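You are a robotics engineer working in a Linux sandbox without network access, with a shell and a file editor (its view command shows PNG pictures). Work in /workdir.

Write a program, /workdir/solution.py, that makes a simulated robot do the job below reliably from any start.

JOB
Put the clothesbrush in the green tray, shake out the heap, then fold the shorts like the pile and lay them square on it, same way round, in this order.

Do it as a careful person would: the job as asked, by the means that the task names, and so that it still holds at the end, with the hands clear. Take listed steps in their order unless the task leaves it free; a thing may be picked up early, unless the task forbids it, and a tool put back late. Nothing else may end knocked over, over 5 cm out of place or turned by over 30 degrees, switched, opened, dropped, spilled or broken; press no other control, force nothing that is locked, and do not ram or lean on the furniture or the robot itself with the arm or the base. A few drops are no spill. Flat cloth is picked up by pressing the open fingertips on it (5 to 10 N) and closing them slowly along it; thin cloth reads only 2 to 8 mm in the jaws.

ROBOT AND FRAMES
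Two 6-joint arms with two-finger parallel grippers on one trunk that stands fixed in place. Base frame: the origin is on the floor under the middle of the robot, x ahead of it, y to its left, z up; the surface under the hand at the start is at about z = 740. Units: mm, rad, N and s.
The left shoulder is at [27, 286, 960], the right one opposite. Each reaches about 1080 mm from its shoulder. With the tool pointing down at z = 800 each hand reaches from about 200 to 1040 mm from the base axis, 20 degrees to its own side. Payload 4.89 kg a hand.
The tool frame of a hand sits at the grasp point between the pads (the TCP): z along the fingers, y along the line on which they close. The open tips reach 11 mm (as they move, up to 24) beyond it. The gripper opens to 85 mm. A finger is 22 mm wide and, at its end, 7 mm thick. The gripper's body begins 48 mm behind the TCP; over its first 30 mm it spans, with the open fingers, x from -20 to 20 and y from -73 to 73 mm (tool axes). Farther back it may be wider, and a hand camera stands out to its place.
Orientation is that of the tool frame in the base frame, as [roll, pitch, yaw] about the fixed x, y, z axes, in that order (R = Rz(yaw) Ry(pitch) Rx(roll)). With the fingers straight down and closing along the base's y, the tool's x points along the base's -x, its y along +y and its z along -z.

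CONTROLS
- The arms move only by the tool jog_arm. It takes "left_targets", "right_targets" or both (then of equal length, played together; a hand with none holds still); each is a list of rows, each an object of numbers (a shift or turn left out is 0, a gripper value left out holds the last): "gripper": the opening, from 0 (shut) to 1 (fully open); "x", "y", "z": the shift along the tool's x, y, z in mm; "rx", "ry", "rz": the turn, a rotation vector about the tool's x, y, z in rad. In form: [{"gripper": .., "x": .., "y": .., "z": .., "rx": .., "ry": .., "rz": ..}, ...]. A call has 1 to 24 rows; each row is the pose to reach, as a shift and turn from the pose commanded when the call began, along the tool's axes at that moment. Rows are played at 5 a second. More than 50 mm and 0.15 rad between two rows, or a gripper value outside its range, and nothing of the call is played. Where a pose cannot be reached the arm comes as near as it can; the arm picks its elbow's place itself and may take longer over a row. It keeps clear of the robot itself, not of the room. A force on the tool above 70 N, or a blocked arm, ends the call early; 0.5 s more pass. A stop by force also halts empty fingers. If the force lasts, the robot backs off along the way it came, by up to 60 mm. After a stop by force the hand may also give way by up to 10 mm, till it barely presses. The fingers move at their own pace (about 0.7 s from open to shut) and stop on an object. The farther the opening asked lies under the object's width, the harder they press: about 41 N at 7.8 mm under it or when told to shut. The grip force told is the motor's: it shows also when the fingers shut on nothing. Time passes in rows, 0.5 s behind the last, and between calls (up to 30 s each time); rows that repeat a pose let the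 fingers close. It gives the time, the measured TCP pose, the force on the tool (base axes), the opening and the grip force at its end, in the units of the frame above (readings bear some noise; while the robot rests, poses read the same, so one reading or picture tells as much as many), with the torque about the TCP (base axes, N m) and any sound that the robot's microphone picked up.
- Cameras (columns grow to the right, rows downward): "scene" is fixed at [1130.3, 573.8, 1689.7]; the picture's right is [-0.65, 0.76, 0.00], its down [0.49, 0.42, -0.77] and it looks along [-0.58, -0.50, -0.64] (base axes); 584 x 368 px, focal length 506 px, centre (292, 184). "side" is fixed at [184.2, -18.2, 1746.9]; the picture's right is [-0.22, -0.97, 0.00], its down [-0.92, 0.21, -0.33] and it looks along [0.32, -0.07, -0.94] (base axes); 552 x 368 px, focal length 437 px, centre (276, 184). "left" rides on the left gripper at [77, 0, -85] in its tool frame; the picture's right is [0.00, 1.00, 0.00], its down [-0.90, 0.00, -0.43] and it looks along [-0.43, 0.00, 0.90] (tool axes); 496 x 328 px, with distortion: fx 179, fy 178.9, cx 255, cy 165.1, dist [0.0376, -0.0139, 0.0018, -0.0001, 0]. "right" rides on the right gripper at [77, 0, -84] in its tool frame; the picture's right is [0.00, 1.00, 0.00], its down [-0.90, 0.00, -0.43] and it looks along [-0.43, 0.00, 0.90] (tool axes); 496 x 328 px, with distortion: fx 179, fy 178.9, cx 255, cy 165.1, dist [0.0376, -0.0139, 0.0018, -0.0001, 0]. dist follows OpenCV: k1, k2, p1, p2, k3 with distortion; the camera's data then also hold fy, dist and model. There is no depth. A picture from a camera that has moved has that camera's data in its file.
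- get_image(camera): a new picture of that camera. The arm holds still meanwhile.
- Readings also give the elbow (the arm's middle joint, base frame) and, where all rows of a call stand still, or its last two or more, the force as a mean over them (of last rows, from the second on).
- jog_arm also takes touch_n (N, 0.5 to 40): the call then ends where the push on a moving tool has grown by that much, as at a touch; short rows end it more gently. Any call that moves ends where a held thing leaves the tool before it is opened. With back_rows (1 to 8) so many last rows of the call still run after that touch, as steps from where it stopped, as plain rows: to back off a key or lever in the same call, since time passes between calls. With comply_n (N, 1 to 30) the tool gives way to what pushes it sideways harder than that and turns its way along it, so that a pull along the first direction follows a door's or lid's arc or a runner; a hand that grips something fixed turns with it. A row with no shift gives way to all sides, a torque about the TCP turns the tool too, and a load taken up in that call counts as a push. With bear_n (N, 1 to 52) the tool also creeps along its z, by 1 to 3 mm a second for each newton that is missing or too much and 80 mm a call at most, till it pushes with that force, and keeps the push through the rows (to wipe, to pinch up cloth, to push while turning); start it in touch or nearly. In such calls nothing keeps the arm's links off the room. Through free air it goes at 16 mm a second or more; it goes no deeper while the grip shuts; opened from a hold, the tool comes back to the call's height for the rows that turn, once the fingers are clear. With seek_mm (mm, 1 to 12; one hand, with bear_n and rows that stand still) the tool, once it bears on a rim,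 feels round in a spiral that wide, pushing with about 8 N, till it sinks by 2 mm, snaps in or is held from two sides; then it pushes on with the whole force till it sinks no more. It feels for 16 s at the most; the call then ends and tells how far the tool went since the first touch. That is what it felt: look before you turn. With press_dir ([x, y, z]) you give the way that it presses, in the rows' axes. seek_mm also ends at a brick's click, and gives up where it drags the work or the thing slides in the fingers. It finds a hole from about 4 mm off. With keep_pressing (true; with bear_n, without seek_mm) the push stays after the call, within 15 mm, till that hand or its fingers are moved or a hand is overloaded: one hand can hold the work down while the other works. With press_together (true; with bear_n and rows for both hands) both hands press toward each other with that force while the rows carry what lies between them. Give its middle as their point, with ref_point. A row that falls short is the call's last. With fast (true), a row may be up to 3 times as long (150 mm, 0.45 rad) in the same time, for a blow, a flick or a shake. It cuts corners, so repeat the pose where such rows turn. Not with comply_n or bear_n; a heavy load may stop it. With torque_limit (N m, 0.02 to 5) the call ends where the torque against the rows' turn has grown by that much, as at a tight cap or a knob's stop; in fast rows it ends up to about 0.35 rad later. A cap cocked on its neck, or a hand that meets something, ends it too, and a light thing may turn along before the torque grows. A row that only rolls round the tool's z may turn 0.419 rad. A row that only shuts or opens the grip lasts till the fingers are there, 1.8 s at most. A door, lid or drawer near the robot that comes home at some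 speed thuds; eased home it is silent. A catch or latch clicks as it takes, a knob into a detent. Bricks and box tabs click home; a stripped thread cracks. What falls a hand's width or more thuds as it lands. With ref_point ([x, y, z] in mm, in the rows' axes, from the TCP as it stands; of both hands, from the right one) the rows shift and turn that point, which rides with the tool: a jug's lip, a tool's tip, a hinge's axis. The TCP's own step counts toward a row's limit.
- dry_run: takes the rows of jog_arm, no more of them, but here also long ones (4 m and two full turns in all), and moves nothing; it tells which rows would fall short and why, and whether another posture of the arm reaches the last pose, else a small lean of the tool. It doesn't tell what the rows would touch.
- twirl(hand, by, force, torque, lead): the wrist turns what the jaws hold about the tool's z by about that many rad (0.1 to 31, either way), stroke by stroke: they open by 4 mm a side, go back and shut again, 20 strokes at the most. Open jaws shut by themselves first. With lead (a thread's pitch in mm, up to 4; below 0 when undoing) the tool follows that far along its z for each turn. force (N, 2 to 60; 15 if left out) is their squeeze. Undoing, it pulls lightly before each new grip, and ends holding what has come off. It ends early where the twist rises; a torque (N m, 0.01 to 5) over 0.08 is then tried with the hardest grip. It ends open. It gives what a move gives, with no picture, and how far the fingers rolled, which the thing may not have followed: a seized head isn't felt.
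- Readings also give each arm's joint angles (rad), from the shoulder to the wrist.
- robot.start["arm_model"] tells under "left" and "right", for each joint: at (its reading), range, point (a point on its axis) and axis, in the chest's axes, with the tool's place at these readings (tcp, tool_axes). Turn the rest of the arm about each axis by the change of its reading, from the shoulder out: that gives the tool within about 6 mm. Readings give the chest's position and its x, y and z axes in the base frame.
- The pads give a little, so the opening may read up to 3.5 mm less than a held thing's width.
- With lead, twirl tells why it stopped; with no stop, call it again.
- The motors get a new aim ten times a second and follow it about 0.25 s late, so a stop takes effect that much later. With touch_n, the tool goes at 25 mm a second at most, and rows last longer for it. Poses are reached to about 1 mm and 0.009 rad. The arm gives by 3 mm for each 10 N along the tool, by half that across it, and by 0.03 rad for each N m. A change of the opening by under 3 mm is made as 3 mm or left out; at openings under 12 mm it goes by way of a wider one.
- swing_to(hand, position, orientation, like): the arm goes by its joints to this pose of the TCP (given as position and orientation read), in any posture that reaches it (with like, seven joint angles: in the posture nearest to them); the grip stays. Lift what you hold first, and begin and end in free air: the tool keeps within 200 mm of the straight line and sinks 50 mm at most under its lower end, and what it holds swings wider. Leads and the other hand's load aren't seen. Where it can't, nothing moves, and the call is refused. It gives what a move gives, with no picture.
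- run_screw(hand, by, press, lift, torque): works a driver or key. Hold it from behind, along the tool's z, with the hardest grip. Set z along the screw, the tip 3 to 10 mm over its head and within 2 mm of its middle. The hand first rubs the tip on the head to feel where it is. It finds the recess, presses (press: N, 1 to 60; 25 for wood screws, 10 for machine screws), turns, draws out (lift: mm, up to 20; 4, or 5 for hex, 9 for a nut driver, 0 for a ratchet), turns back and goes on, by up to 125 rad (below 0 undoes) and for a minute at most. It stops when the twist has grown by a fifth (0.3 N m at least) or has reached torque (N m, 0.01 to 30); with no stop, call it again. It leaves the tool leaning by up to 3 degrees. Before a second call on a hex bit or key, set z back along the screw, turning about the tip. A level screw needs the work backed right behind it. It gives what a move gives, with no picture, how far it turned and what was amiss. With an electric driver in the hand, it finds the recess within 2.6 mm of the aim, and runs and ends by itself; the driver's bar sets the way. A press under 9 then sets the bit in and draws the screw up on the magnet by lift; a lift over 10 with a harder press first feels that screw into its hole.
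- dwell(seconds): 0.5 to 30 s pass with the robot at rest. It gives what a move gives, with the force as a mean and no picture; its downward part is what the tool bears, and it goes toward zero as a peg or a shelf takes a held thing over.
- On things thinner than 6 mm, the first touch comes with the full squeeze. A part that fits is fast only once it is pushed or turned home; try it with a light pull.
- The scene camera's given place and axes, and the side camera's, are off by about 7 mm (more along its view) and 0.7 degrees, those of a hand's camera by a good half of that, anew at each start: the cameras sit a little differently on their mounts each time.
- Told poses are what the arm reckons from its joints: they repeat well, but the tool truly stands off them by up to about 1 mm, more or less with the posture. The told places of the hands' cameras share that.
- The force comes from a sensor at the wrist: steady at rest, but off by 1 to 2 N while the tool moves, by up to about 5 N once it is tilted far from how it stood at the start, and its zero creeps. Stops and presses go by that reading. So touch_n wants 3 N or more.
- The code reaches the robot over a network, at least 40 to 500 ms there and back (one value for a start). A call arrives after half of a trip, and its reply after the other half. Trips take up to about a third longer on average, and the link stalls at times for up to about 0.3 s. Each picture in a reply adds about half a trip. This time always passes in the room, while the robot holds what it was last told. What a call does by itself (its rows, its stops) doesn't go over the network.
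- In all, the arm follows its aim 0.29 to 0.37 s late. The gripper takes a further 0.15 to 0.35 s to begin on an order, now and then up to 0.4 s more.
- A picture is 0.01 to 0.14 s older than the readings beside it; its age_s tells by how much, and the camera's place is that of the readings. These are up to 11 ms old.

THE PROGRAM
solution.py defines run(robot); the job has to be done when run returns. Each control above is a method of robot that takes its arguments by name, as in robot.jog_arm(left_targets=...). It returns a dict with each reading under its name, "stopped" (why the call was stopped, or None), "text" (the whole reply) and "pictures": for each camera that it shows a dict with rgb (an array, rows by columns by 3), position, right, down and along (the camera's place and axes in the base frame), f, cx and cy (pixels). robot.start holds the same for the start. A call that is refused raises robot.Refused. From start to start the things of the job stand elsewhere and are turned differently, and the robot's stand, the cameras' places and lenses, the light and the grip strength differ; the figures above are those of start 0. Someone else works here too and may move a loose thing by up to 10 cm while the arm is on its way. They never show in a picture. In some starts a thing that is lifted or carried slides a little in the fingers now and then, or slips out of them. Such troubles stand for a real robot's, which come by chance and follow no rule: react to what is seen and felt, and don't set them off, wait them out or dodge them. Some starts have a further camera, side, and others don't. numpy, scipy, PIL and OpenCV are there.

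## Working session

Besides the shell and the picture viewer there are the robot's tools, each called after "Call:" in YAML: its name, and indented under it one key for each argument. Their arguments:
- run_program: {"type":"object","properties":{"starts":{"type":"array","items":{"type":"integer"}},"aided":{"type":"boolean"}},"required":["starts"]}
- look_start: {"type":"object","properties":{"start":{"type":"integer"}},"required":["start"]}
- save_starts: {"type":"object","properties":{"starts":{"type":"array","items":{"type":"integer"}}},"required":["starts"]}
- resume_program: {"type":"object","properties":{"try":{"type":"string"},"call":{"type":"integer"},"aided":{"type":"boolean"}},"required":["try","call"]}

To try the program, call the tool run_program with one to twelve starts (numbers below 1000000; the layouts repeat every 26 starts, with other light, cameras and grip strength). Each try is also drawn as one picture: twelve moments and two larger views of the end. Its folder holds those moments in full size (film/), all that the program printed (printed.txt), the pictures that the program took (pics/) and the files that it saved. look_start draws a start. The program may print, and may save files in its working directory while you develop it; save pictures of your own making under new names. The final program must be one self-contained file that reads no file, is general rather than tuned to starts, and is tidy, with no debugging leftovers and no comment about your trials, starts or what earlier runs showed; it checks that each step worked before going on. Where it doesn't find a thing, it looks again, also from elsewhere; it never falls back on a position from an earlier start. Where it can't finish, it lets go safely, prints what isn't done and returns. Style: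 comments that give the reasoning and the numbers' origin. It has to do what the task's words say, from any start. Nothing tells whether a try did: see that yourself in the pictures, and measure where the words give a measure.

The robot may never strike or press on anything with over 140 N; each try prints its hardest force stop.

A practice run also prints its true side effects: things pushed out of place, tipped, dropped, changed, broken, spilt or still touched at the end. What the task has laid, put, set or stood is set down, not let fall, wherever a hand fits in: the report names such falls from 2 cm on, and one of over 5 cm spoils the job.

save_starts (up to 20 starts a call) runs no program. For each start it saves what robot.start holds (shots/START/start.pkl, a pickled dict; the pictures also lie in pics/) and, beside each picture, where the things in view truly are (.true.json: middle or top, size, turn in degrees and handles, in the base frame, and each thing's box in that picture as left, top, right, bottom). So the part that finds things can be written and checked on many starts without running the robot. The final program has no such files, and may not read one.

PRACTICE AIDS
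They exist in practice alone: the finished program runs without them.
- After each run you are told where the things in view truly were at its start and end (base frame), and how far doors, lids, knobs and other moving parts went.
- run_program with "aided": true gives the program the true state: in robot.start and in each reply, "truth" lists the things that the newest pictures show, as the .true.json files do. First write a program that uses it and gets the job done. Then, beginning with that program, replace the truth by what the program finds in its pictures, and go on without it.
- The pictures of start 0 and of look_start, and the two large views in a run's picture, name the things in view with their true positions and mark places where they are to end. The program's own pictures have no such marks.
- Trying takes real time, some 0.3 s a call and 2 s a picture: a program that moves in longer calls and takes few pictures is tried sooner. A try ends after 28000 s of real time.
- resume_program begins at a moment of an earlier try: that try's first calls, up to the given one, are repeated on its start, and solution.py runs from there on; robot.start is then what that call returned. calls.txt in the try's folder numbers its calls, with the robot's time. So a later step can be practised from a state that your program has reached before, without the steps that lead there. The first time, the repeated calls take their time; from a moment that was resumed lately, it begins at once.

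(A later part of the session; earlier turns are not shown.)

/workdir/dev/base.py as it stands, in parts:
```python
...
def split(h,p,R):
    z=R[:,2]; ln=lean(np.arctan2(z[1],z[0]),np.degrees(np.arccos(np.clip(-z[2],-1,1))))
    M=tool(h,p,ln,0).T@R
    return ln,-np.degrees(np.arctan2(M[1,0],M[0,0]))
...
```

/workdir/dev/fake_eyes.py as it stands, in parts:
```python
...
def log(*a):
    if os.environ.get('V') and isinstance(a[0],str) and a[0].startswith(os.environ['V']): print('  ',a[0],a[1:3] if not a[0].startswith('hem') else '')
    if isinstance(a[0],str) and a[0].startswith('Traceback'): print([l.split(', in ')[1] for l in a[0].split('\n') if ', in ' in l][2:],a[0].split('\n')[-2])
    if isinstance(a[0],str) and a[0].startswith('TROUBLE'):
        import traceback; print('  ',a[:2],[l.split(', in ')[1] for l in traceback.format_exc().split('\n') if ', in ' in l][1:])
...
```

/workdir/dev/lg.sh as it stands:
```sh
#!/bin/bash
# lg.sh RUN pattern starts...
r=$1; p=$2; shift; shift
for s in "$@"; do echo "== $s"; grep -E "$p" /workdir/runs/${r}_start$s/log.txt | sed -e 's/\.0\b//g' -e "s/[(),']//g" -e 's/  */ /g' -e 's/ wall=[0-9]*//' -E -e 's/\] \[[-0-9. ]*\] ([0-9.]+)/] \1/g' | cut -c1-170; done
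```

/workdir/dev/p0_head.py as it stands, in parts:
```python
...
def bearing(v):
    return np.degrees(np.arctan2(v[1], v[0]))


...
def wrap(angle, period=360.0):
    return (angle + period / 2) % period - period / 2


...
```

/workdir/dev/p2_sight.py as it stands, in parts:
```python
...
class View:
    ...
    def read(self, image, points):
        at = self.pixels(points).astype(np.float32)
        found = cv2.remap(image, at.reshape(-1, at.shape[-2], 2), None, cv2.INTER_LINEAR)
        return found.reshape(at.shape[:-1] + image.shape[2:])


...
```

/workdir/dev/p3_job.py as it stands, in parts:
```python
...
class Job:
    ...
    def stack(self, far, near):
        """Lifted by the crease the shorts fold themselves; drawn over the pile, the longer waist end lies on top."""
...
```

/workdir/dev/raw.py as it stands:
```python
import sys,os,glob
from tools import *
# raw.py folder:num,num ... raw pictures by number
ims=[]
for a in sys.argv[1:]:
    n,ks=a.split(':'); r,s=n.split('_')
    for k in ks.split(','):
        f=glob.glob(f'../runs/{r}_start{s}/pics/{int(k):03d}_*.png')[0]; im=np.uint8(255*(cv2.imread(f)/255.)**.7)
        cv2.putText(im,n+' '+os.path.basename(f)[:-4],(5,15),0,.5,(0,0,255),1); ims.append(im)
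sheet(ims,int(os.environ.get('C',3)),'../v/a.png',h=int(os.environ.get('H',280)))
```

View /workdir/v/a.png

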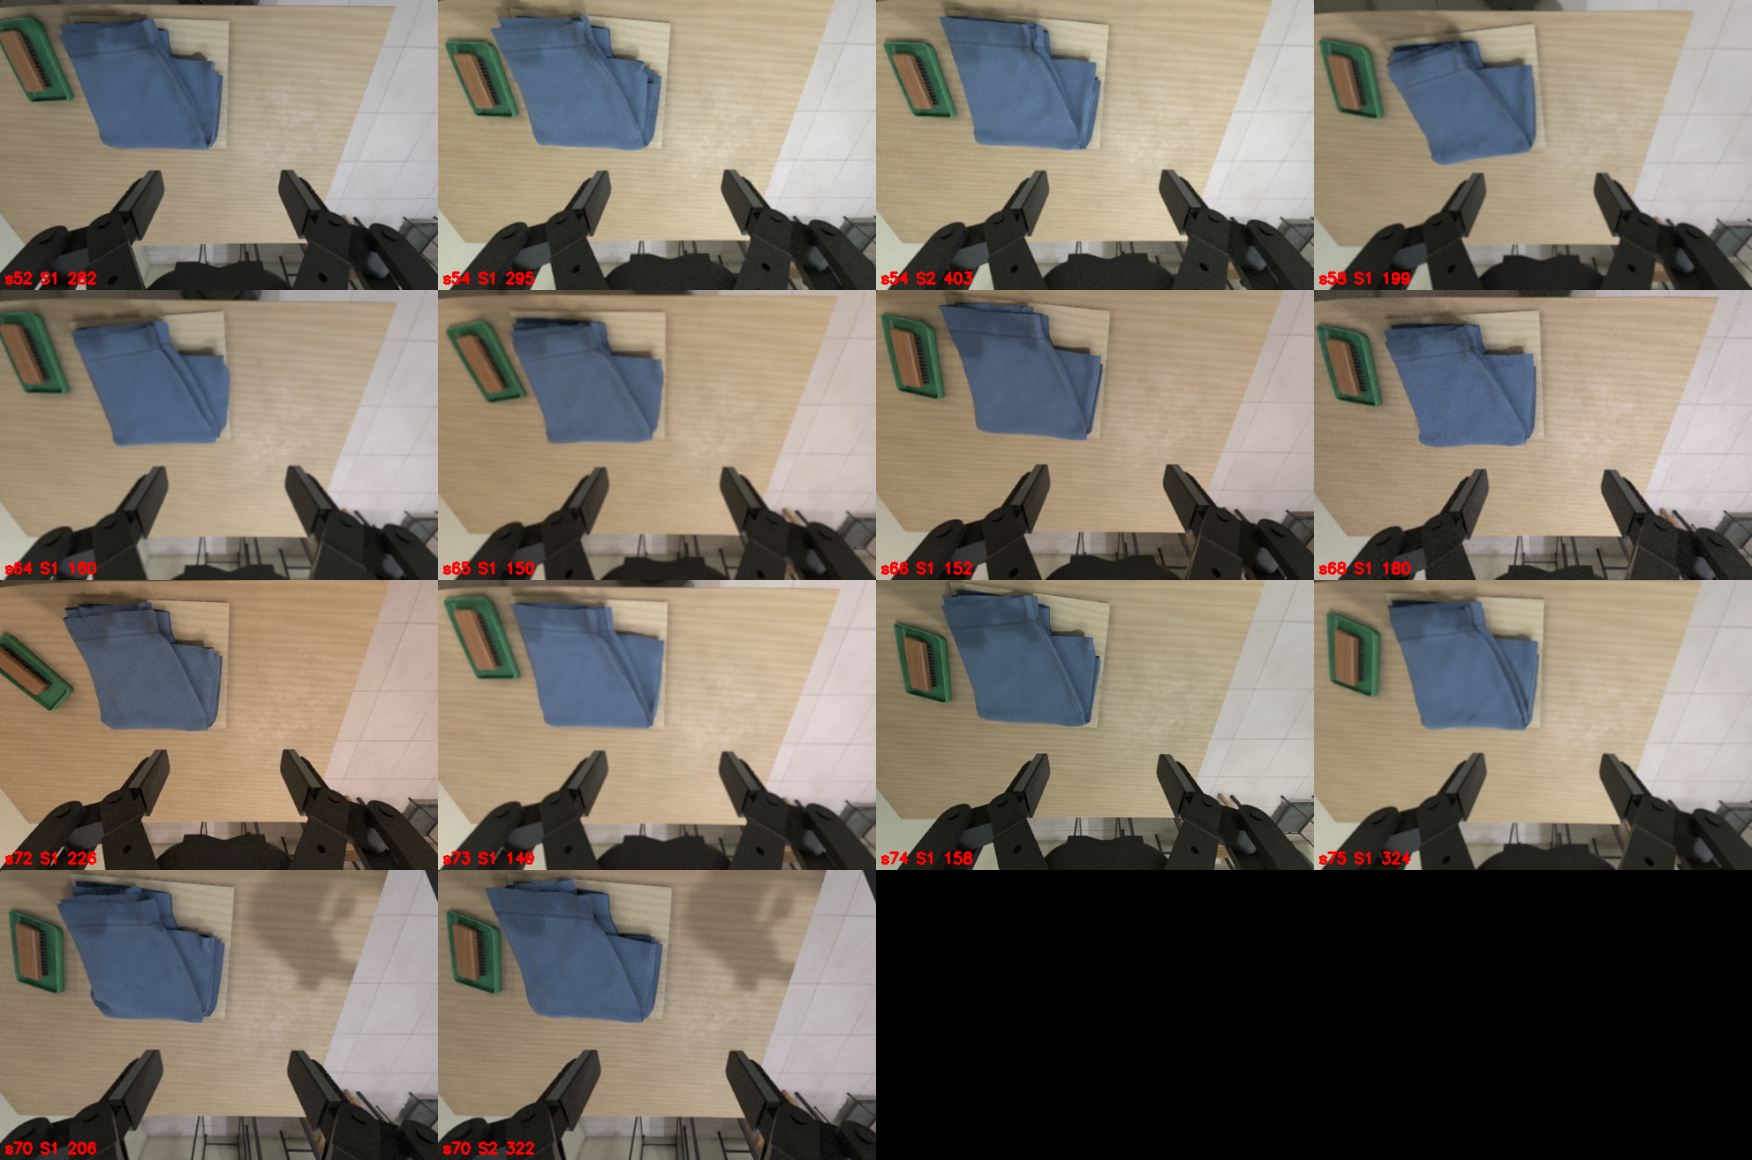

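```bash
cd /workdir/dev; S=sn C=6 H=200 python3 pick.py 043 70 WRCS; bash lg.sh 043 "^pile|^waist \[|^half|TRUE \[|TRUE fold|gap|between|^pinched|TROUBLE|^tight|crease hold|laid on|make room" 70 | sed -n 1,75p | cut -c1-190
```

```text
== 70
pile [693 -82 0] 41.11 0.71 table [556 -202 0] 45.11 482
TROUBLE stopped in row 9 right hand: the held thing left the tool; the commanded pose is now the measured one t=23 l [380 470 1180] 85.2 r [957 -61 920] 58.3
pile [690 -79 0] 43.04 0.72 table [557 -203 0] 45.04 482
TROUBLE the brush does not lie in the tray t=60 l [380 470 1180] 85.2 r [911 -286 979] 85.2
pile [689 -77 0] 43.08 0.73 table [556 -202 0] 45.08 482
 TRUE [[550 259 742] [464 185 741] [468 196 769] [481 248 742] [474 136 788]] open 0.21 top 849
pinched left t=109 l [543 341 773] 2.9 r [380 -469 1179] 85.2
pile again [695 -83 0] 40.11 0.78
 TRUE folded blue shorts [695 -79 773] 132
 TRUE [[444 516 1201] [481 -50 1235] [389 49 775] [405 422 770] [386 242 767]] open 0.19 top 1241 X [[500 -40] [469 508] [444 516] [474 -60]]
waist [470 429] [467 67] width 361.7 edge [1 -2 -4 -5 -1]
 TRUE [[38 528 739] [35 -33 790] [475 53 744] [469 430 755] [476 250 741]] open 0.7 top 810 X [[475 53] [469 430] [29 523] [33 -43]]
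pinched left t=200 l [604 395 767] 7.2 r [833 159 772] 50.4
pinched right t=203 l [604 395 767] 7.2 r [817 176 769] 7.2
 TRUE [[97 430 883] [-6 -103 928] [233 10 1312] [213 348 1315] [250 185 1236]] open 0.39 top 1331 X [[232 9] [172 397] [41 403] [1 -115]]
waist [480 424] [488 80] width 344.81 edge [-10 -15 -20 -13 -8]
 TRUE [[15 516 744] [24 90 769] [489 75 744] [480 418 748] [458 247 741]] open 0.82 top 810 X [[493 75] [481 425] [8 509] [25 31]]
TROUBLE inner the waist does not lie open
waist [480 424] [488 80] width 344.81 edge [-9 -15 -20 -13 -8]
 TRUE [[15 516 744] [24 90 769] [489 75 744] [480 418 748] [458 247 741]] open 0.82 top 810 X [[493 75] [481 425] [8 509] [25 31]]
pinched left t=238 l [614 400 767] 4 r [842 181 774] 49.9
pinched right t=241 l [614 400 767] 4 r [826 198 769] 4
 TRUE [[82 421 878] [96 -72 876] [220 21 1309] [211 339 1314] [238 171 1236]] open 0.22 top 1328 X [[161 -65] [210 345] [82 421] [103 -84]]
waist [480 413] [474 79] width 334.15 edge [-5 -11 -16 -11 -3]
 TRUE [[17 517 741] [9 0 772] [478 68 745] [482 409 749] [455 236 741]] open 0.88 top 806 X [[478 68] [483 413] [17 517] [10 -9]]
 gap [-10 30]
between 430 [31 244] 30 off board 60.85
pinched left t=271 l [416 -17 762] 55.6 r [382 -471 1179] 85.2
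 gap [-2 2]
between 430 [31 242] 2 off board 58.86
pinched left t=288 l [418 -21 766] 5.5 r [382 -471 1179] 85.2
make room [0 0 4 -0 -20 0] 20 111.65
pinched right t=301 l [416 -20 772] 5.2 r [694 268 768] 5.2
tight 1 t=303 l [414 -23 784] 5.2 r [697 270 774] 5.2
 TRUE [[179 453 868] [145 479 877] [177 5 954] [221 26 1007] [170 17 1131]] open 0.13 top 1152 X [[237 33] [159 480] [133 478] [165 -2]]
half [189 189 189 191 191 194 196 198 198 202 209] slope 5 crease -21.9 sides [[-0 263] [15 283] [21 292] [23 297]]
 TRUE [[181 295 744] [200 279 764] [-255 158 791] [-249 120 789] [-223 -22 784]] open 0.47 top 809 X [[-235 -26] [206 19] [202 285] [-255 158]]
pile again [694 -85 0] 40.05 0.55
 TRUE folded blue shorts [695 -79 773] 132
pinched right t=333 l [452 44 777] 80.4 r [614 182 768] 4
pinched left t=338 l [453 43 770] 6.8 r [614 182 768] 4
tight 2 t=342 l [446 39 777] 6.8 r [618 186 775] 4
crease hold t=347 l [589 -51 1122] 6.5 r [733 -222 1122] 3.6
 TRUE [[-58 132 926] [-21 119 932] [-119 21 881] [-52 -8 852] [-92 -136 872]] open 0.1 top 1132 X [[-1 -126] [-25 122] [-72 125] [-85 -160]]
laid on pile t=352 l [729 69 812] 6.8 r [873 -104 815] 4.8
 TRUE [[-60 122 808] [-60 129 787] [-111 12 816] [-134 -21 795] [-102 -156 796]] open 0.29 top 823 X [[139 106] [-60 129] [-92 -179] [144 -127]]
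TROUBLE the shorts do not lie square on the pile t=361 l [380 470 1180] 85.2 r [602 52 1096] 84.8
pinched left t=384 l [654 -165 811] 7.6 r [380 -470 1180] 84.8
pile again [694 -82 0] 40.1 0.77
 TRUE folded blue shorts [695 -79 773] 132
 TRUE [[457 -61 1237] [452 533 1226] [400 439 832] [391 64 811] [409 249 807]] open 0.22 top 1258 X [[465 -64] [452 533] [452 533] [454 -72]]
waist [408 424] [417 60] width 363.94 edge [-0 4 5 4 7]
 TRUE [[18 -69 760] [51 543 702] [411 426 751] [422 53 751] [428 235 742]] open 0.67 top 806 X [[411 426] [32 533] [-0 -56] [422 53]]
pinched left t=470 l [563 346 767] 7.6 r [804 118 774] 49.9
pinched right t=474 l [563 346 767] 7.6 r [788 134 768] 7.6
 TRUE [[336 -56 890] [322 441 884] [221 349 1318] [223 11 1320] [226 166 1315]] open 0.22 top 1338 X [[339 -61] [320 444] [202 374] [187 -1]]
waist [481 412] [484 64] width 347.92 edge [2 1 -1 -2 3]
 TRUE [[20 -26 765] [14 517 727] [489 415 755] [489 58 750] [494 227 742]] open 0.91 top 796 X [[488 55] [489 415] [14 517] [20 -26]]
 gap [6 34]
between 430 [52 240] 34 off board 57.51
pinched left t=503 l [433 -5 763] 50.9 r [378 -468 1179] 85.2
 gap []
between 430 [52 240] 0 off board 57.51
pinched left t=520 l [433 -6 766] 4.8 r [378 -468 1179] 85.2
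make room [0 0 4 -0 -20 0] 20 107.24
pinched right t=531 l [432 -6 773] 4.8 r [716 278 769] 5.2
tight 1 t=534 l [428 -9 785] 4.8 r [718 280 775] 5.2
 TRUE [[138 491 882] [175 487 870] [222 33 995] [179 15 961] [166 8 1136]] open 0.11 top 1150 X [[226 37] [183 487] [127 486] [160 5]]
half [213 213 213 213 213 213 215 215 219 223 228] slope 3.78 crease 2.11 sides [[-0 264] [8 287] [12 291] [15 293]]
 TRUE [[199 274 770] [195 291 743] [-254 141 787] [-259 161 793] [-257 -14 795]] open 0.48 top 810 X [[-254 -20] [208 14] [195 291] [-259 161]]
pile again [694 -85 0] 40.26 0.54
 TRUE folded blue shorts [696 -78 773] 132
pinched right t=563 l [432 58 775] 80.4 r [598 198 769] 5.5
pinched left t=570 l [432 58 769] 7.2 r [598 198 769] 4.8
```

View /workdir/v/a.png

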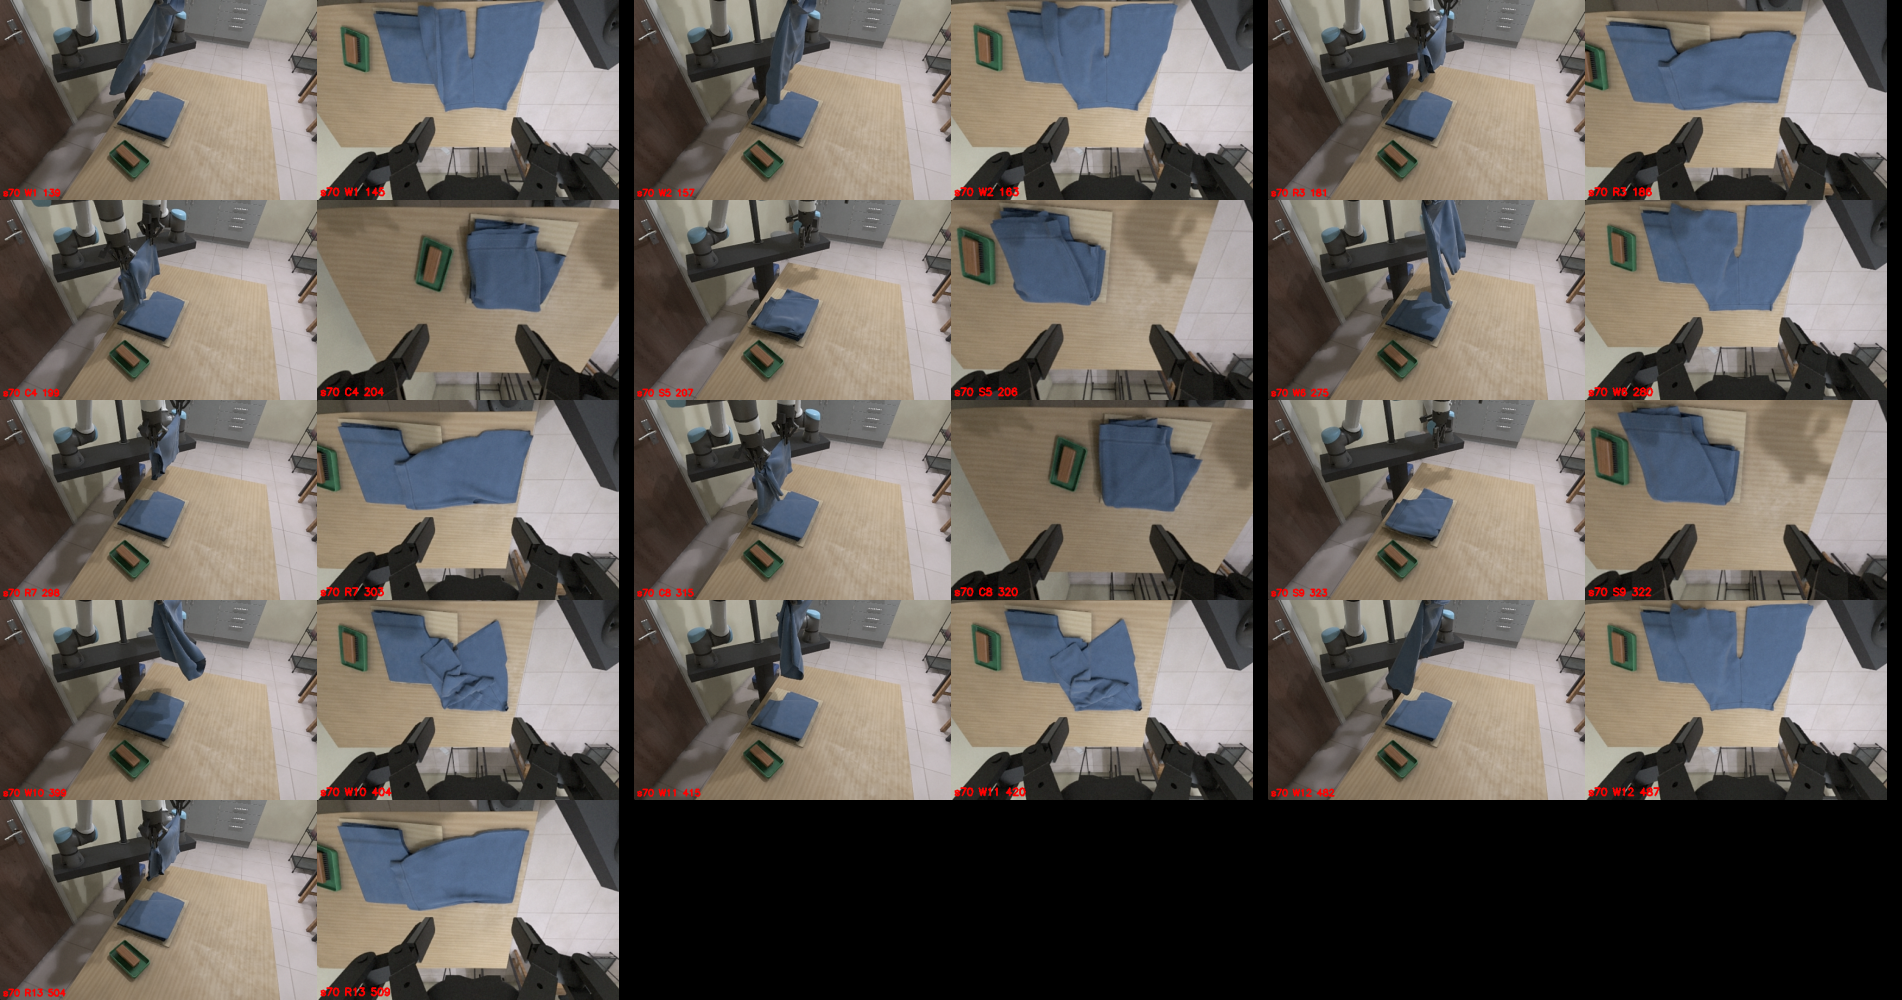

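```bash
cd /workdir/dev; python3 - <<'P'
import re,glob,numpy as np
for d in sorted(glob.glob('../runs/04[13]_start*')+glob.glob('../runs/029_start18')):
    L=open(d+'/log.txt').read().split('\n')
    for i,l in enumerate(L):
        if l.startswith('half'): h=i
        if l.startswith('STACK') and 'X' in L[i+1]:
            g=lambda s:[np.array(eval(x)) for x in re.findall(r'\[\[.*?\]\]',s)]
            c=[k for k in range(h,i) if L[k].startswith('crease hold')][0]
            H,C,S=g(L[h+1]),g(L[c+1]),g(L[i+1])
            gaps=re.findall(r'\], ([\d.]+)\)',L[c])
            sides=np.array(eval(re.search(r'sides (.*)',L[h])[1]))
            print(d[8:].replace('start',''),'slope',re.search(r'slope (\S+)',L[h])[1],'sides',sides[:,0].round().astype(int),'half neck',H[0][4,:2].astype(int),'X',H[1][0].astype(int),'gaps',gaps,'| hold neck',C[0][4].astype(int),'waist',C[0][2:4,1].astype(int),'| end neck',S[0][4,:2].astype(int),'waist',S[0][2:4,1].astype(int),'minv',int(S[1][:,1].min()),'far',S[1][np.argmax(S[1]@[1,-1])].astype(int),re.search(r'\[.*?\]',l)[0].replace('.0',''))
P
python3 - <<'P'
s=open('/workdir/dev/fake_eyes.py').read()
s+='''
if os.environ.get('G'):
    _gt=grip_turn
    def grip_turn(hand,point,sides,*a,**k):
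        import inspect; r=_gt(hand,point,sides,*a,**k); f=inspect.stack()[1].function
        if f in os.environ['G']: print('  ',f,hand,np.round(point),'side',round(wrap(bearing(r[:,0])-sides[0])),'tilt',round(-np.degrees(np.arcsin(r[2,0]))))
        return r
'''
open('/workdir/dev/fake_eyes.py','w').write(s)
P
G=stack timeout 500 python3 fake.py 18 0 2 7 2>&1 | head -40 | cut -c1-200
```

```text
041_167 slope 5.9 sides [-7  5 16 27] half neck [-187   -9] X [-226  -26] gaps ['8.0', '7.6'] | hold neck [ -74 -142  929] waist [ 20 -17] | end neck [ -60 -144] waist [ 20 -16] minv -169 far [ 126 -152] [-1, 19, -11, -7]
041_29 slope 3.98 sides [-2 14 22 27] half neck [-244   -5] X [-244  -13] gaps ['6.3', '6.7'] | hold neck [ -79 -142  868] waist [17 24] | end neck [-126 -142] waist [15 25] minv -148 far [ 133 -148] [-1, 3, -1, -15]
041_35 slope 4.8 sides [-14   6  15  20] half neck [-234  -22] X [-234  -22] gaps ['8.8', '9.2'] | hold neck [ -85 -144  876] waist [36 34] | end neck [-117 -149] waist [35 36] minv -149 far [ 126 -137] [-1, -3, -5, 5]
041_43 slope 3.67 sides [-7  2  9 12] half neck [-232   -3] X [-232  -13] gaps ['7.2', '6.7'] | hold neck [ -86 -145  882] waist [10 23] | end neck [-116 -143] waist [14 26] minv -152 far [ 118 -152] [-1, 1, 3, -11]
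041_45 slope 4.63 sides [-20  -3   2   6] half neck [-255  -21] X [-255  -21] gaps ['6.7', '7.7'] | hold neck [ -82 -134  863] waist [45 37] | end neck [-130 -139] waist [44 31] minv -139 far [ 121 -137] [-1, -5, -1, 5]
041_51 slope 2.63 sides [-4 13 17 19] half neck [-261   -9] X [-261   -9] gaps ['8.1', '9.7'] | hold neck [ -95 -145  862] waist [36 24] | end neck [-134 -149] waist [36 22] minv -151 far [ 121 -151] [1, -1, -7, -13]
041_56 slope 3.26 sides [-13   5  17  23] half neck [-246  -22] X [-246  -22] gaps ['8.0', '6.4'] | hold neck [-101 -141  879] waist [36 43] | end neck [-115 -151] waist [35 42] minv -151 far [ 128 -132] [-3, -5, -5, -3]
043_52 slope 3.56 sides [-11  11  12  15] half neck [-254  -11] X [-253  -21] gaps ['7.3', '6.8'] | hold neck [ -75 -142  865] waist [25 17] | end neck [-125 -149] waist [22 14] minv -153 far [ 126 -150] [6, 7, -8, -9]
043_54 slope 4.69 sides [ 5 18 20 24] half neck [-243   15] X [-240  -22] gaps ['5.9', '6.5'] | hold neck [ -90 -134  870] waist [0 6] | end neck [-124 -139] waist [1 5] minv -171 far [ 134 -141] [4, 17, -3, -11]
043_54 slope 4.53 sides [-4 15 20 21] half neck [-254  -11] X [-254  -19] gaps ['9.2', '6.8'] | hold neck [ -80 -152  860] waist [33  9] | end neck [-133 -152] waist [35 12] minv -157 far [ 125 -157] [0, 3, -6, -7]
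043_58 slope 4.65 sides [-17  -3   2   7] half neck [-230  -11] X [-227  -24] gaps ['9.7', '7.1'] | hold neck [ -73 -146  889] waist [8 1] | end neck [-106 -157] waist [9 0] minv -162 far [ 141 -126] [-3, 11, 5, -11]
043_64 slope 3.13 sides [-13   5  11  11] half neck [-246   -1] X [-245  -16] gaps ['6.8', '5.1'] | hold neck [ -76 -127  865] waist [24 45] | end neck [-131 -126] waist [29 48] minv -136 far [ 130 -127] [0, 1, -5, 9]
043_65 slope 3.95 sides [-16   0   6   7] half neck [-244  -17] X [-244  -17] gaps ['7.7', '6.6'] | hold neck [ -92 -148  879] waist [24 24] | end neck [-116 -156] waist [21 22] minv -156 far [ 127 -147] [-3, 1, -2, -1]
043_66 slope 4.74 sides [ 0  9 14 18] half neck [-256  -21] X [-257  -20] gaps ['7.1', '8.4'] | hold neck [ -96 -153  867] waist [11 23] | end neck [-126 -156] waist [11 25] minv -161 far [ 124 -151] [1, 1, -3, -5]
043_68 slope 2.75 sides [-4 13 16 16] half neck [-257   -1] X [-258  -10] gaps ['6.8', '6.5'] | hold neck [ -83 -148  864] waist [20 18] | end neck [-130 -147] waist [18 22] minv -158 far [ 120 -158] [-3, 1, 5, -9]
043_70 slope 5.0 sides [ 0 15 21 23] half neck [-223  -22] X [-235  -26] gaps ['6.5', '3.6'] | hold neck [ -92 -136  872] waist [21 -8] | end neck [-102 -156] waist [ 12 -21] minv -179 far [ 144 -127] [0, 23, 12, -9]
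043_70 slope 3.78 sides [ 0  8 12 15] half neck [-257  -14] X [-254  -20] gaps ['6.8', '4.3'] | hold neck [ -86 -158  864] waist [-10  19] | end neck [-116 -173] waist [-25   4] minv -186 far [ 137 -148] [10, 29, 10, -9]
043_72 slope 5.85 sides [-4  4 13 20] half neck [-236   -8] X [-231  -29] gaps ['7.2', '6.8'] | hold neck [ -82 -135  875] waist [16  4] | end neck [-120 -148] waist [18  3] minv -156 far [ 126 -147] [3, 9, -3, -11]
043_73 slope 2.42 sides [-8  4 13 16] half neck [-259   -8] X [-258  -15] gaps ['8.9', '6.5'] | hold neck [ -73 -138  864] waist [50 18] | end neck [-132 -138] waist [51 18] minv -146 far [ 126 -138] [0, 3, -12, -3]
043_74 slope 4.5 sides [-5  6 11 12] half neck [-244  -19] X [-239  -25] gaps ['9.2', '6.3'] | hold neck [ -84 -155  871] waist [10 10] | end neck [-123 -162] waist [12 11] minv -162 far [ 132 -144] [0, 7, -8, -7]
043_75 slope 4.38 sides [-19  -6   1   5] half neck [-252   -1] X [-253  -10] gaps ['7.2', '4.0'] | hold neck [-103 -128  870] waist [25 39] | end neck [-122 -141] waist [18 33] minv -149 far [ 135 -126] [-1, 1, 2, -7]
   stack left [452.  53. 743.] side 0 tilt 10
   stack right [617. 202. 743.] side -30 tilt 10
   stack left [452.  53. 743.] side 0 tilt 10
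Done.
18 t=197 room=22 [array([434.,  14., 764.]), array([666., 102., 893.])] [] 
   stack left [388. 126. 743.] side 0 tilt 10
   stack right [610. 126. 743.] side 0 tilt 10
   stack left [388. 126. 743.] side 0 tilt 10
Done.
0 t=192 room=76 [array([ 725.,   -8., 1664.]), array([ 528.,   63., 1355.])] [] 
   stack left [538.  79. 743.] side 0 tilt 10
   stack right [760.  79. 743.] side 0 tilt 10
   stack left [538.  79. 743.] side 0 tilt 10
Done.
2 t=196 room=98 [array([ 725.,   -8., 1664.]), array([ 528.,   63., 1326.])] [] 
   stack left [538. 238. 743.] side 0 tilt 10
   stack right [760. 238. 743.] side 0 tilt -20
   stack left [538. 238. 743.] side 0 tilt 25
Done.
7 t=197 room=50 [array([541., 282., 769.]), array([763., 232., 760.])] [] 
```

```bash
cd /workdir/dev; bash lg.sh 043 "gap|between|TROUBLE|shade|^waist \[" 54 75 | cut -c1-150 | head -70; bash lg.sh 043 "^pinched left|^half" 75 | head -12; ls ../runs/043_start54/pics/*.png | sed 's/.*\///;s/.png//' | tr '\n' ' ' | cut -c1-1200; echo; ls ../runs/043_start75/pics/*.png | sed 's/.*\///;s/.png//' | tr '\n' ' ' | cut -c1-900
```

```text
== 54
TROUBLE stopped in row 4 left hand: the held thing left the tool; the commanded pose is now the measured one t=48 l [614 79 915] 0 r [380 -470 1180] 8
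waist [395 440] [395 64] width 376.08 edge [16 14 5 -4 -3]
waist [476 417] [471 67] width 350.12 edge [-0 2 -5 -8 -6]
shade 11.11
 gap [-32 42]
between 430 [39 216] 42 off board 38.21
 gap [-54 114]
between 430 [38 162] 114 off board 1.1
TROUBLE inner the legs do not come together
waist [475 418] [470 67] width 351.81 edge [4 3 -3 -7 -4]
waist [476 417] [482 75] width 342.25 edge [2 1 -5 -9 -4]
shade 14.99
 gap [-105 12 -32 18]
between 430 [45 206] 18 off board 28.34
 gap [-52 118]
between 430 [46 154] 118 off board 0
TROUBLE inner the legs do not come together
waist [476 417] [481 74] width 343.41 edge [3 1 -4 -9 -4]
waist [481 418] [489 85] width 333.65 edge [1 -3 -13 -14 -6]
shade 15.94
 gap [-22 18]
between 430 [43 218] 18 off board 40.24
 gap [-81 60 -1 16]
between 430 [45 137] 60 off board 0
 gap [-34 102 81 20]
between 430 [46 103] 102 off board 0
TROUBLE inner the legs do not come together
TROUBLE the legs do not come together t=309 l [485 -49 870] 84.8 r [380 -469 1181] 85.1
waist [484 415] [474 42] width 373.31 edge [7 9 7 6 1]
waist [481 421] [484 62] width 359.63 edge [-6 -8 -13 -12 -9]
shade 3.24
 gap [-5 60]
between 430 [39 233] 60 off board 53.13
 gap [-1 4]
between 430 [39 232] 4 off board 52.13
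TROUBLE the shorts do not lie square on the pile t=539 l [380 471 1180] 85.1 r [661 -24 1096] 85.1
waist [447 411] [427 42] width 370.08 edge [-1 2 5 2 5]
waist [481 418] [473 57] width 361.05 edge [-3 -7 -5 -6 2]
shade 8.99
 gap [2 54]
between 430 [42 249] 54 off board 69.3
 gap [-1 4]
between 430 [42 248] 4 off board 68.3
== 75
TROUBLE stopped in row 5 right hand: the held thing left the tool; the commanded pose is now the measured one t=23 l [381 471 1181] 85.3 r [821 -173 9
waist [489 419] [498 42] width 377.69 edge [-1 1 2 4 3]
waist [481 422] [464 55] width 367.31 edge [-1 -1 -1 -3 -2]
shade 3.64
 gap [1 72]
 gap [-1 68]
 gap [-2 66]
 gap [-3 64]
between 400 [72 253] 64 off board 79.17
 gap [3 16]
between 400 [72 256] 16 off board 82.17
 gap [-1 16]
between 400 [72 255] 16 off board 81.17
 gap [0 14]
between 400 [72 255] 14 off board 81.17
 gap [-1 12]
TROUBLE inner the legs do not come together
waist [473 423] [461 55] width 368.75 edge [2 3 5 3 5]
waist [485 426] [481 59] width 367.21 edge [2 1 1 1 3]
shade 3.87
 gap [7 44]
between 430 [54 254] 44 off board 80.34
 gap [3 8]
between 430 [54 257] 8 off board 83.34
TROUBLE the halves do not lie on each other t=331 l [581 177 1106] 85.3 r [380 -470 1182] 85.3
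== 75
pinched left t=70 l [590 216 795] 4.7 r [380 -470 1180] 85.3
pinched left t=162 l [878 287 767] 3.6 r [886 -68 772] 50.4
pinched left t=195 l [475 145 766] 20.5 r [378 -468 1182] 85.3
pinched left t=207 l [474 147 758] 70.6 r [378 -468 1182] 85.3
pinched left t=218 l [475 146 758] 69.5 r [378 -468 1181] 85.3
pinched left t=229 l [475 146 757] 72.4 r [378 -468 1182] 85.3
pinched left t=246 l [858 292 768] 6.5 r [846 -50 772] 50.4
pinched left t=280 l [455 147 764] 42.5 r [379 -469 1181] 85.3
pinched left t=298 l [456 150 766] 4.3 r [380 -469 1181] 85.3
half [232 232 232 235 235 235 235 235 238 238 241] slope 2.43 crease 24.92 sides [[2 258] [10 272] [12 283] [21 292]]
pinched left t=354 l [681 348 768] 0 r [380 -471 1179] 85.3
000_left 000_right 000_scene 000_side 002_left 003_right 006_right 008_right 015_right 021_right 023_left 033_left 034_right 036_left 045_right 049_right 051_right 052_right 055_right 057_right 067_left 069_left 070_left 071_left 074_left 076_left 088_scene 093_left 094_right 096_left 105_scene 111_left 118_left 123_left 131_scene 137_left 144_left 148_left 157_scene 162_left 169_left 176_left 180_left 181_right 183_left 190_right 194_right 196_right 197_right 198_right 199_right 200_right 201_right 203_right 205_right 213_left 215_left 216_left 217_left 218_left 219_left 220_left 222_left 224_left 234_scene 238_left 239_right 241_left 249_scene 254_left 261_left 272_scene 277_left 279_right 288_scene 293_right 295_right 296_scene 300_left 301_right 303_left 309_right 313_right 315_right 316_right 318_right 320_right 327_left 329_left 330_left 331_left 333_left 336_left 345_scene 349_left 350_right 352_left 359_scene 364_left 370_left 381_scene 386_left 388_right 396_scene 401_right 403_right 404_scene 406_right 

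000_left 000_right 000_scene 000_side 002_left 003_right 006_right 008_right 018_left 019_right 022_right 024_right 031_right 037_right 040_left 048_right 052_right 055_right 056_right 058_right 060_right 070_left 072_left 073_left 074_left 077_left 079_left 091_scene 096_left 097_right 099_left 108_scene 114_left 121_left 128_left 135_left 142_left 146_left 154_scene 160_left 166_left 181_scene 186_left 190_left 191_right 194_left 202_left 203_right 205_left 213_left 214_right 216_left 223_right 226_right 228_right 229_right 230_right 231_right 232_right 233_right 235_right 238_right 245_left 247_left 248_left 250_left 253_left 262_scene 266_left 267_right 269_left 277_scene 282_left 289_left 301_scene 306_left 308_right 317_scene 322_right 324_right 325_scene 327_right 
```

```bash
cd /workdir/dev; C=4 H=290 python3 raw.py 043_54:111,118,137,144,162,169,176,254 043_75:114,121,142,186; bash lg.sh 043 "^half|^TROUBLE the halves" 75 70 | cut -c1-170; grep -A1 "^half" ../runs/043_start7[05]/log.txt | grep TRUE | sed -e 's/\.0\b//g' -e "s/[(),']//g" | cut -c1-200
```

```text
== 75
half [232 232 232 235 235 235 235 235 238 238 241] slope 2.43 crease 24.92 sides [[2 258] [10 272] [12 283] [21 292]]
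TROUBLE the halves do not lie on each other t=331 l [581 177 1106] 85.3 r [380 -470 1182] 85.3
half [223 223 223 223 226 226 226 229 232 235 238] slope 4.38 crease 12.17 sides [[-19 255] [-6 275] [1 282] [5 289]]
== 70
half [189 189 189 191 191 194 196 198 198 202 209] slope 5 crease -21.9 sides [[-0 263] [15 283] [21 292] [23 297]]
half [213 213 213 213 213 213 215 215 219 223 228] slope 3.78 crease 2.11 sides [[-0 264] [8 287] [12 291] [15 293]]
half [200 200 202 202 200 202 202 202 204 204 207] slope 1.58 crease -5.8 sides [[6 266] [10 282] [10 288] [11 289]]
TROUBLE the halves do not lie on each other t=984 l [494 114 1105] 85.2 r [378 -469 1179] 84.8
../runs/043_start70/log.txt-   TRUE [[181 295 744] [200 279 764] [-255 158 791] [-249 120 789] [-223 -22 784]] open 0.47 top 809 X [[-235 -26] [206 19] [202 285] [-255 158]]
../runs/043_start70/log.txt-   TRUE [[199 274 770] [195 291 743] [-254 141 787] [-259 161 793] [-257 -14 795]] open 0.48 top 810 X [[-254 -20] [208 14] [195 291] [-259 161]]
../runs/043_start70/log.txt-   TRUE [[201 282 742] [205 277 759] [-264 174 793] [-246 142 786] [-250 -6 786]] open 0.48 top 803 X [[-242 -15] [201 5] [206 282] [-264 174]]
../runs/043_start75/log.txt-   TRUE [[199 282 757] [208 287 741] [-225 187 783] [-218 176 805] [-268 -1 782]] open 0.47 top 821 X [[-268 -1] [203 25] [204 296] [-190 241]]
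../runs/043_start75/log.txt-   TRUE [[205 294 741] [195 286 762] [-254 149 800] [-246 164 794] [-252 -1 784]] open 0.47 top 810 X [[-253 -10] [207 28] [205 294] [-246 167]]
```

View /workdir/v/a.png

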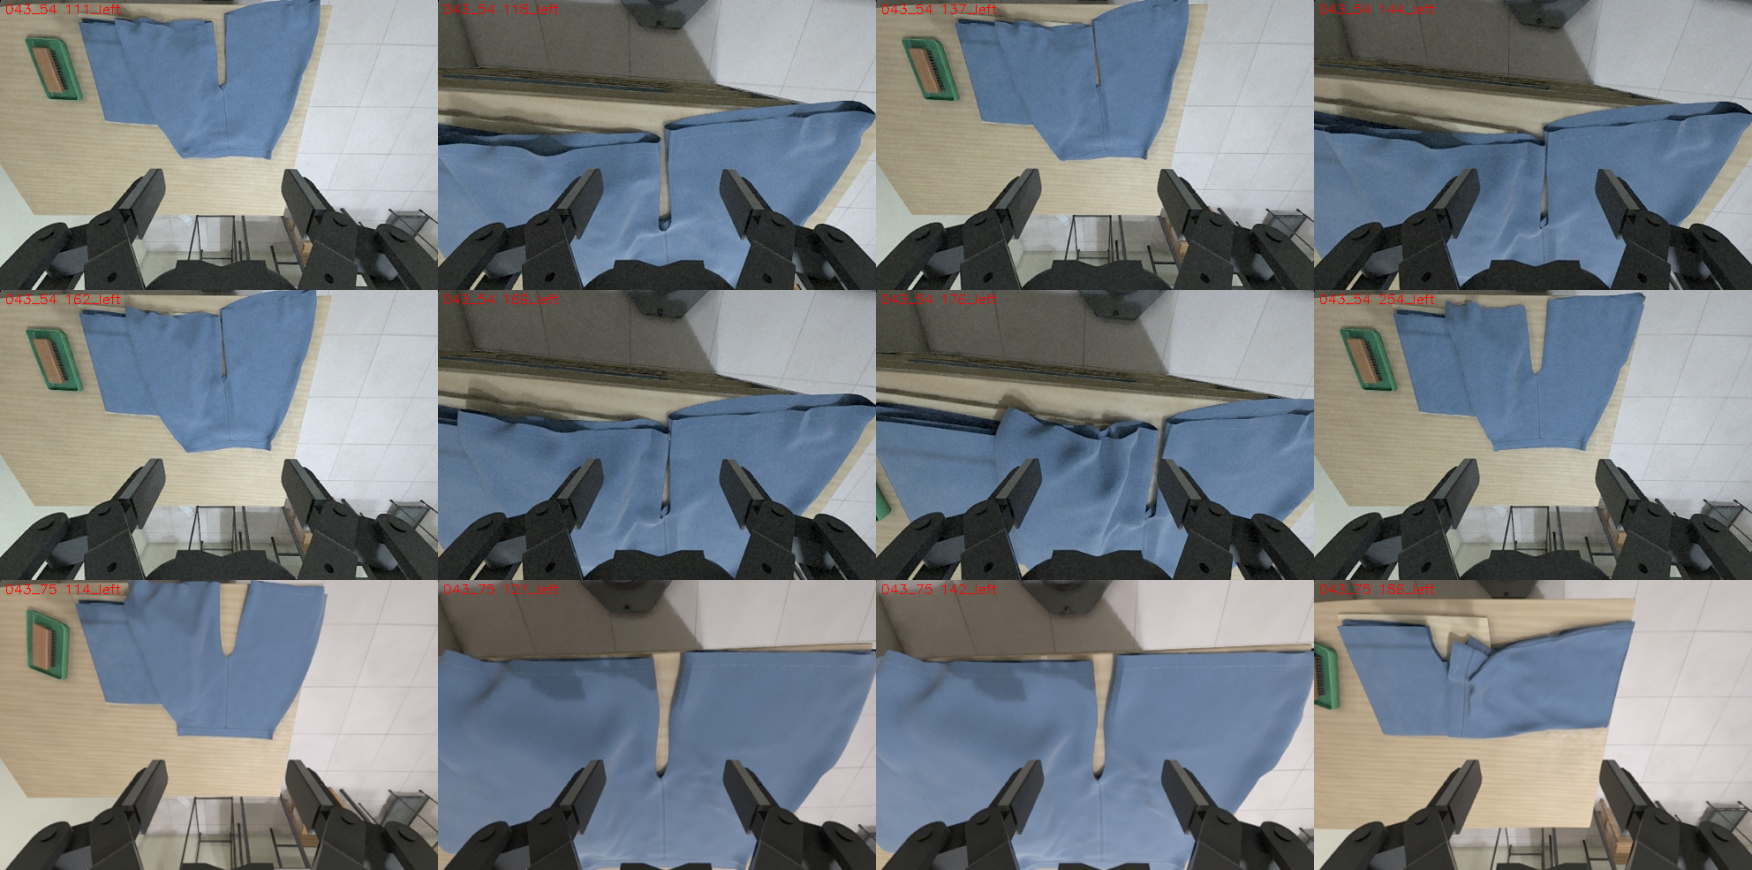

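```bash
cd /workdir/dev; python3 - <<'P'
import re,glob,numpy as np
for d in sorted(glob.glob('../runs/04[13]_start*')):
    L=open(d+'/log.txt').read().split('\n'); o=d[8:].replace('start','')+':'
    for i,l in enumerate(L):
        if l.startswith('  tip') and L[i+1].startswith('took'):
            v=[np.array(eval(x)) for x in re.findall(r'\[.*?\]',l)]
            g=re.findall(r'\], ([\d.]+)\)',L[i+1])[L[i+1][5]=='r']
            if len(v)>1: o+=' %s%s z%d %s'%(L[i+1][5],(v[0]-v[1]).astype(int).tolist(),v[1][2],'MISS' if float(g)<1.4 else g)
    if 'MISS' in o: print(o.replace(', ',','))
P
ls ../runs/043_start52/pics/*.png | sed 's/.*\///;s/.png//' | tr '\n' ' ' | cut -c1-1100
```

```text
041_167: r[-11,21,7] z1008 3.6 l[2,0,8] z950 MISS l[6,5,7] z948 2.4 r[-71,85,-80] z1233 2.4 l[19,-3,-9] z1078 2.8 r[3,-2,2] z986 2.4 r[7,16,-4] z1052 2.0 l[-11,1,8] z950 2.4
043_52: r[-7,-11,-1] z1106 MISS r[-9,-3,-1] z1106 MISS r[-16,-3,-3] z1105 MISS r[-13,-8,-1] z1103 1.6 l[41,-2,5] z971 3.9 r[3,6,-3] z1084 3.1 l[-11,-12,1] z969 MISS l[-4,-13,4] z969 MISS l[-5,-13,5] z968 2.1
043_64: r[-16,18,3] z1069 2.5 l[-2,13,7] z996 MISS l[-44,-6,6] z988 2.5
043_72: r[6,1,-1] z1313 2.8 l[10,6,-1] z962 2.8 r[-26,-62,7] z1080 MISS r[23,0,-2] z1077 2.5 l[-7,-2,11] z962 3.2
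000_left 000_right 000_scene 000_side 002_left 003_right 006_right 008_right 015_right 021_right 023_left 033_left 034_right 036_left 045_right 049_right 051_right 052_right 053_right 054_right 055_right 058_right 060_right 066_right 069_right 070_right 072_right 074_right 081_right 083_right 084_right 086_right 089_right 095_right 097_right 098_right 100_right 103_right 112_left 114_left 115_left 116_left 117_left 118_left 119_left 121_left 123_left 134_scene 138_left 139_right 142_left 146_left 147_right 150_left 157_right 161_right 163_right 164_right 166_right 168_right 176_left 179_left 180_left 182_left 184_left 190_left 192_left 193_left 195_left 197_left 203_left 205_left 206_left 208_left 210_left 220_scene 224_left 225_right 227_left 235_scene 240_left 247_left 259_scene 264_left 266_right 275_scene 280_right 282_right 283_scene 285_right 
```

```bash
cd /workdir/dev; cat > reg.py <<'P'
import sys,re,glob,numpy as np
rows=[]
for d in sorted(sum([glob.glob('../runs/%s_start*'%r) for r in sys.argv[1].split(',')],[])):
    L=open(d+'/log.txt').read().split('\n'); src=open(d+'/solution.py').read()
    for i,l in enumerate(L):
        if l.startswith('half'): h=i
        if l.startswith('pile again') and L[i+1].startswith('   TRUE folded'): t=[float(a) for a in re.findall(r'-?\d+\.?\d*',L[i+1])]
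        if l.startswith('pile again'):
            n=[float(a) for a in re.findall(r'-?\d+\.?\d*',l)]
            if n[4]>.7 or np.hypot(n[0]-p[0],n[1]-p[1])>20: p=n
        if l.startswith('STACK') and 'TRUE' in L[i+1] and not d.endswith(('t70','t167')):
            A,B=[np.array(eval(x)) for x in re.findall(r'\[\[.*?\]\]',L[i+1])]; P=np.r_[A[:,:2],B]
            R=lambda a:np.array([[np.cos(np.radians(a)),np.sin(np.radians(a))],[-np.sin(np.radians(a)),np.cos(np.radians(a))]])
            Q=(P@R(p[3])+p[:2]-t[:2])@R(t[3]-90).T
            c=[k for k in range(h,i) if L[k].startswith('crease hold')][0]
            pos=[np.array(eval(x)) for x in re.findall(r"'[lr]', (\[.*?\])",L[c])]; span=np.linalg.norm(pos[0]-pos[1])
            rv=((pos[1][:2]-p[:2])@R(p[3]).T)[1]; sh=rv+132
            sides=np.array(eval(re.search(r'sides (.*)',L[h])[1])); slope=float(re.search(r'slope (\S+)',L[h])[1])
            right,left=-158.5-Q[:,1].min()+sh,Q[:,1].max()-158.5-sh
            rows.append([right,left,sides[3,1]-sides[0,0],sides[1,0]-sides[0,0],sides[3,0]-sides[0,0],sides[0,1]-sides[0,0],span,slope,p[3]-t[3]+90,-158.5-Q[:,1].min()+sh-(-155-P[:,1].min()+sh)]); print(d[8:],np.round(rows[-1]))
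X=np.array(rows); np.set_printoptions(precision=2,suppress=True)
print(X.mean(0),X.std(0)); print(np.corrcoef(X.T)[:2]); c=(X[:,1]-X[:,0])/2; print(c.mean(),c.std(),np.corrcoef(np.c_[c,X].T)[0], np.polyfit(X[:,2]-300,c,1), np.polyfit(X[:,2]-300,X[:,1],1),np.polyfit(X[:,2]-300,X[:,0],1))
P
python3 reg.py 041,043
```

```text
041_start29 [ -2. -12. 291.  16.  29. 257. 218.   4.  -1.   3.]
041_start35 [ -6.  12. 307.  20.  34. 269. 230.   5.  -0.  -1.]
041_start43 [  0.  -9. 296.   9.  19. 259. 221.   4.  -1.   2.]
041_start45 [-17.   3. 304.  17.  26. 272. 237.   5.  -1.  -3.]
041_start51 [  1. -14. 297.  17.  23. 265. 229.   3.  -1.   3.]
041_start56 [ -4.   9. 305.  18.  36. 274. 233.   3.  -0.  -2.]
043_start52 [  3. -22. 303.  22.  26. 272. 233.   4.  -1.   5.]
043_start54 [ 14. -22. 305.  13.  19. 275. 235.   5.  -0.  -2.]
043_start54 [  6. -18. 303.  19.  25. 269. 228.   5.   1.   4.]
043_start58 [  5.  -6. 300.  14.  24. 263. 222.   5.  -1.  -2.]
043_start64 [-23.   4. 312.  18.  24. 277. 245.   3.  -1.  -3.]
043_start65 [ -3.  -3. 294.  16.  23. 257. 217.   4.  -0.  -5.]
043_start66 [  1.  -5. 298.   9.  18. 265. 228.   5.  -1.  -7.]
043_start68 [  1.  -9. 294.  17.  20. 262. 224.   3.  -1.  -3.]
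043_start72 [ -0. -18. 302.   8.  24. 263. 226.   6.  -0.  -2.]
043_start73 [-13.   1. 307.  12.  24. 274. 241.   2.  -1.  -4.]
043_start74 [  4.  -7. 295.  11.  17. 266. 229.   4.   0.  -4.]
043_start75 [-14.   0. 308.  13.  24. 274. 236.   4.  -2.  -8.]
[ -2.63  -6.39 301.17  14.94  24.17 267.39 229.57   4.01  -0.66  -1.6 ] [8.88 9.82 5.66 3.92 4.89 6.22 7.41 0.89 0.55 3.48]
[[ 1.   -0.71 -0.5  -0.15 -0.32 -0.37 -0.53  0.27  0.43  0.37]
 [-0.71  1.    0.37  0.13  0.48  0.25  0.29 -0.16 -0.15 -0.51]]
-1.8823685263544003 8.634507670331532 [ 1.   -0.92  0.93  0.46  0.15  0.44  0.33  0.44 -0.23 -0.31 -0.48] [ 0.71 -2.71] [ 0.63 -7.13] [-0.78 -1.72]
```

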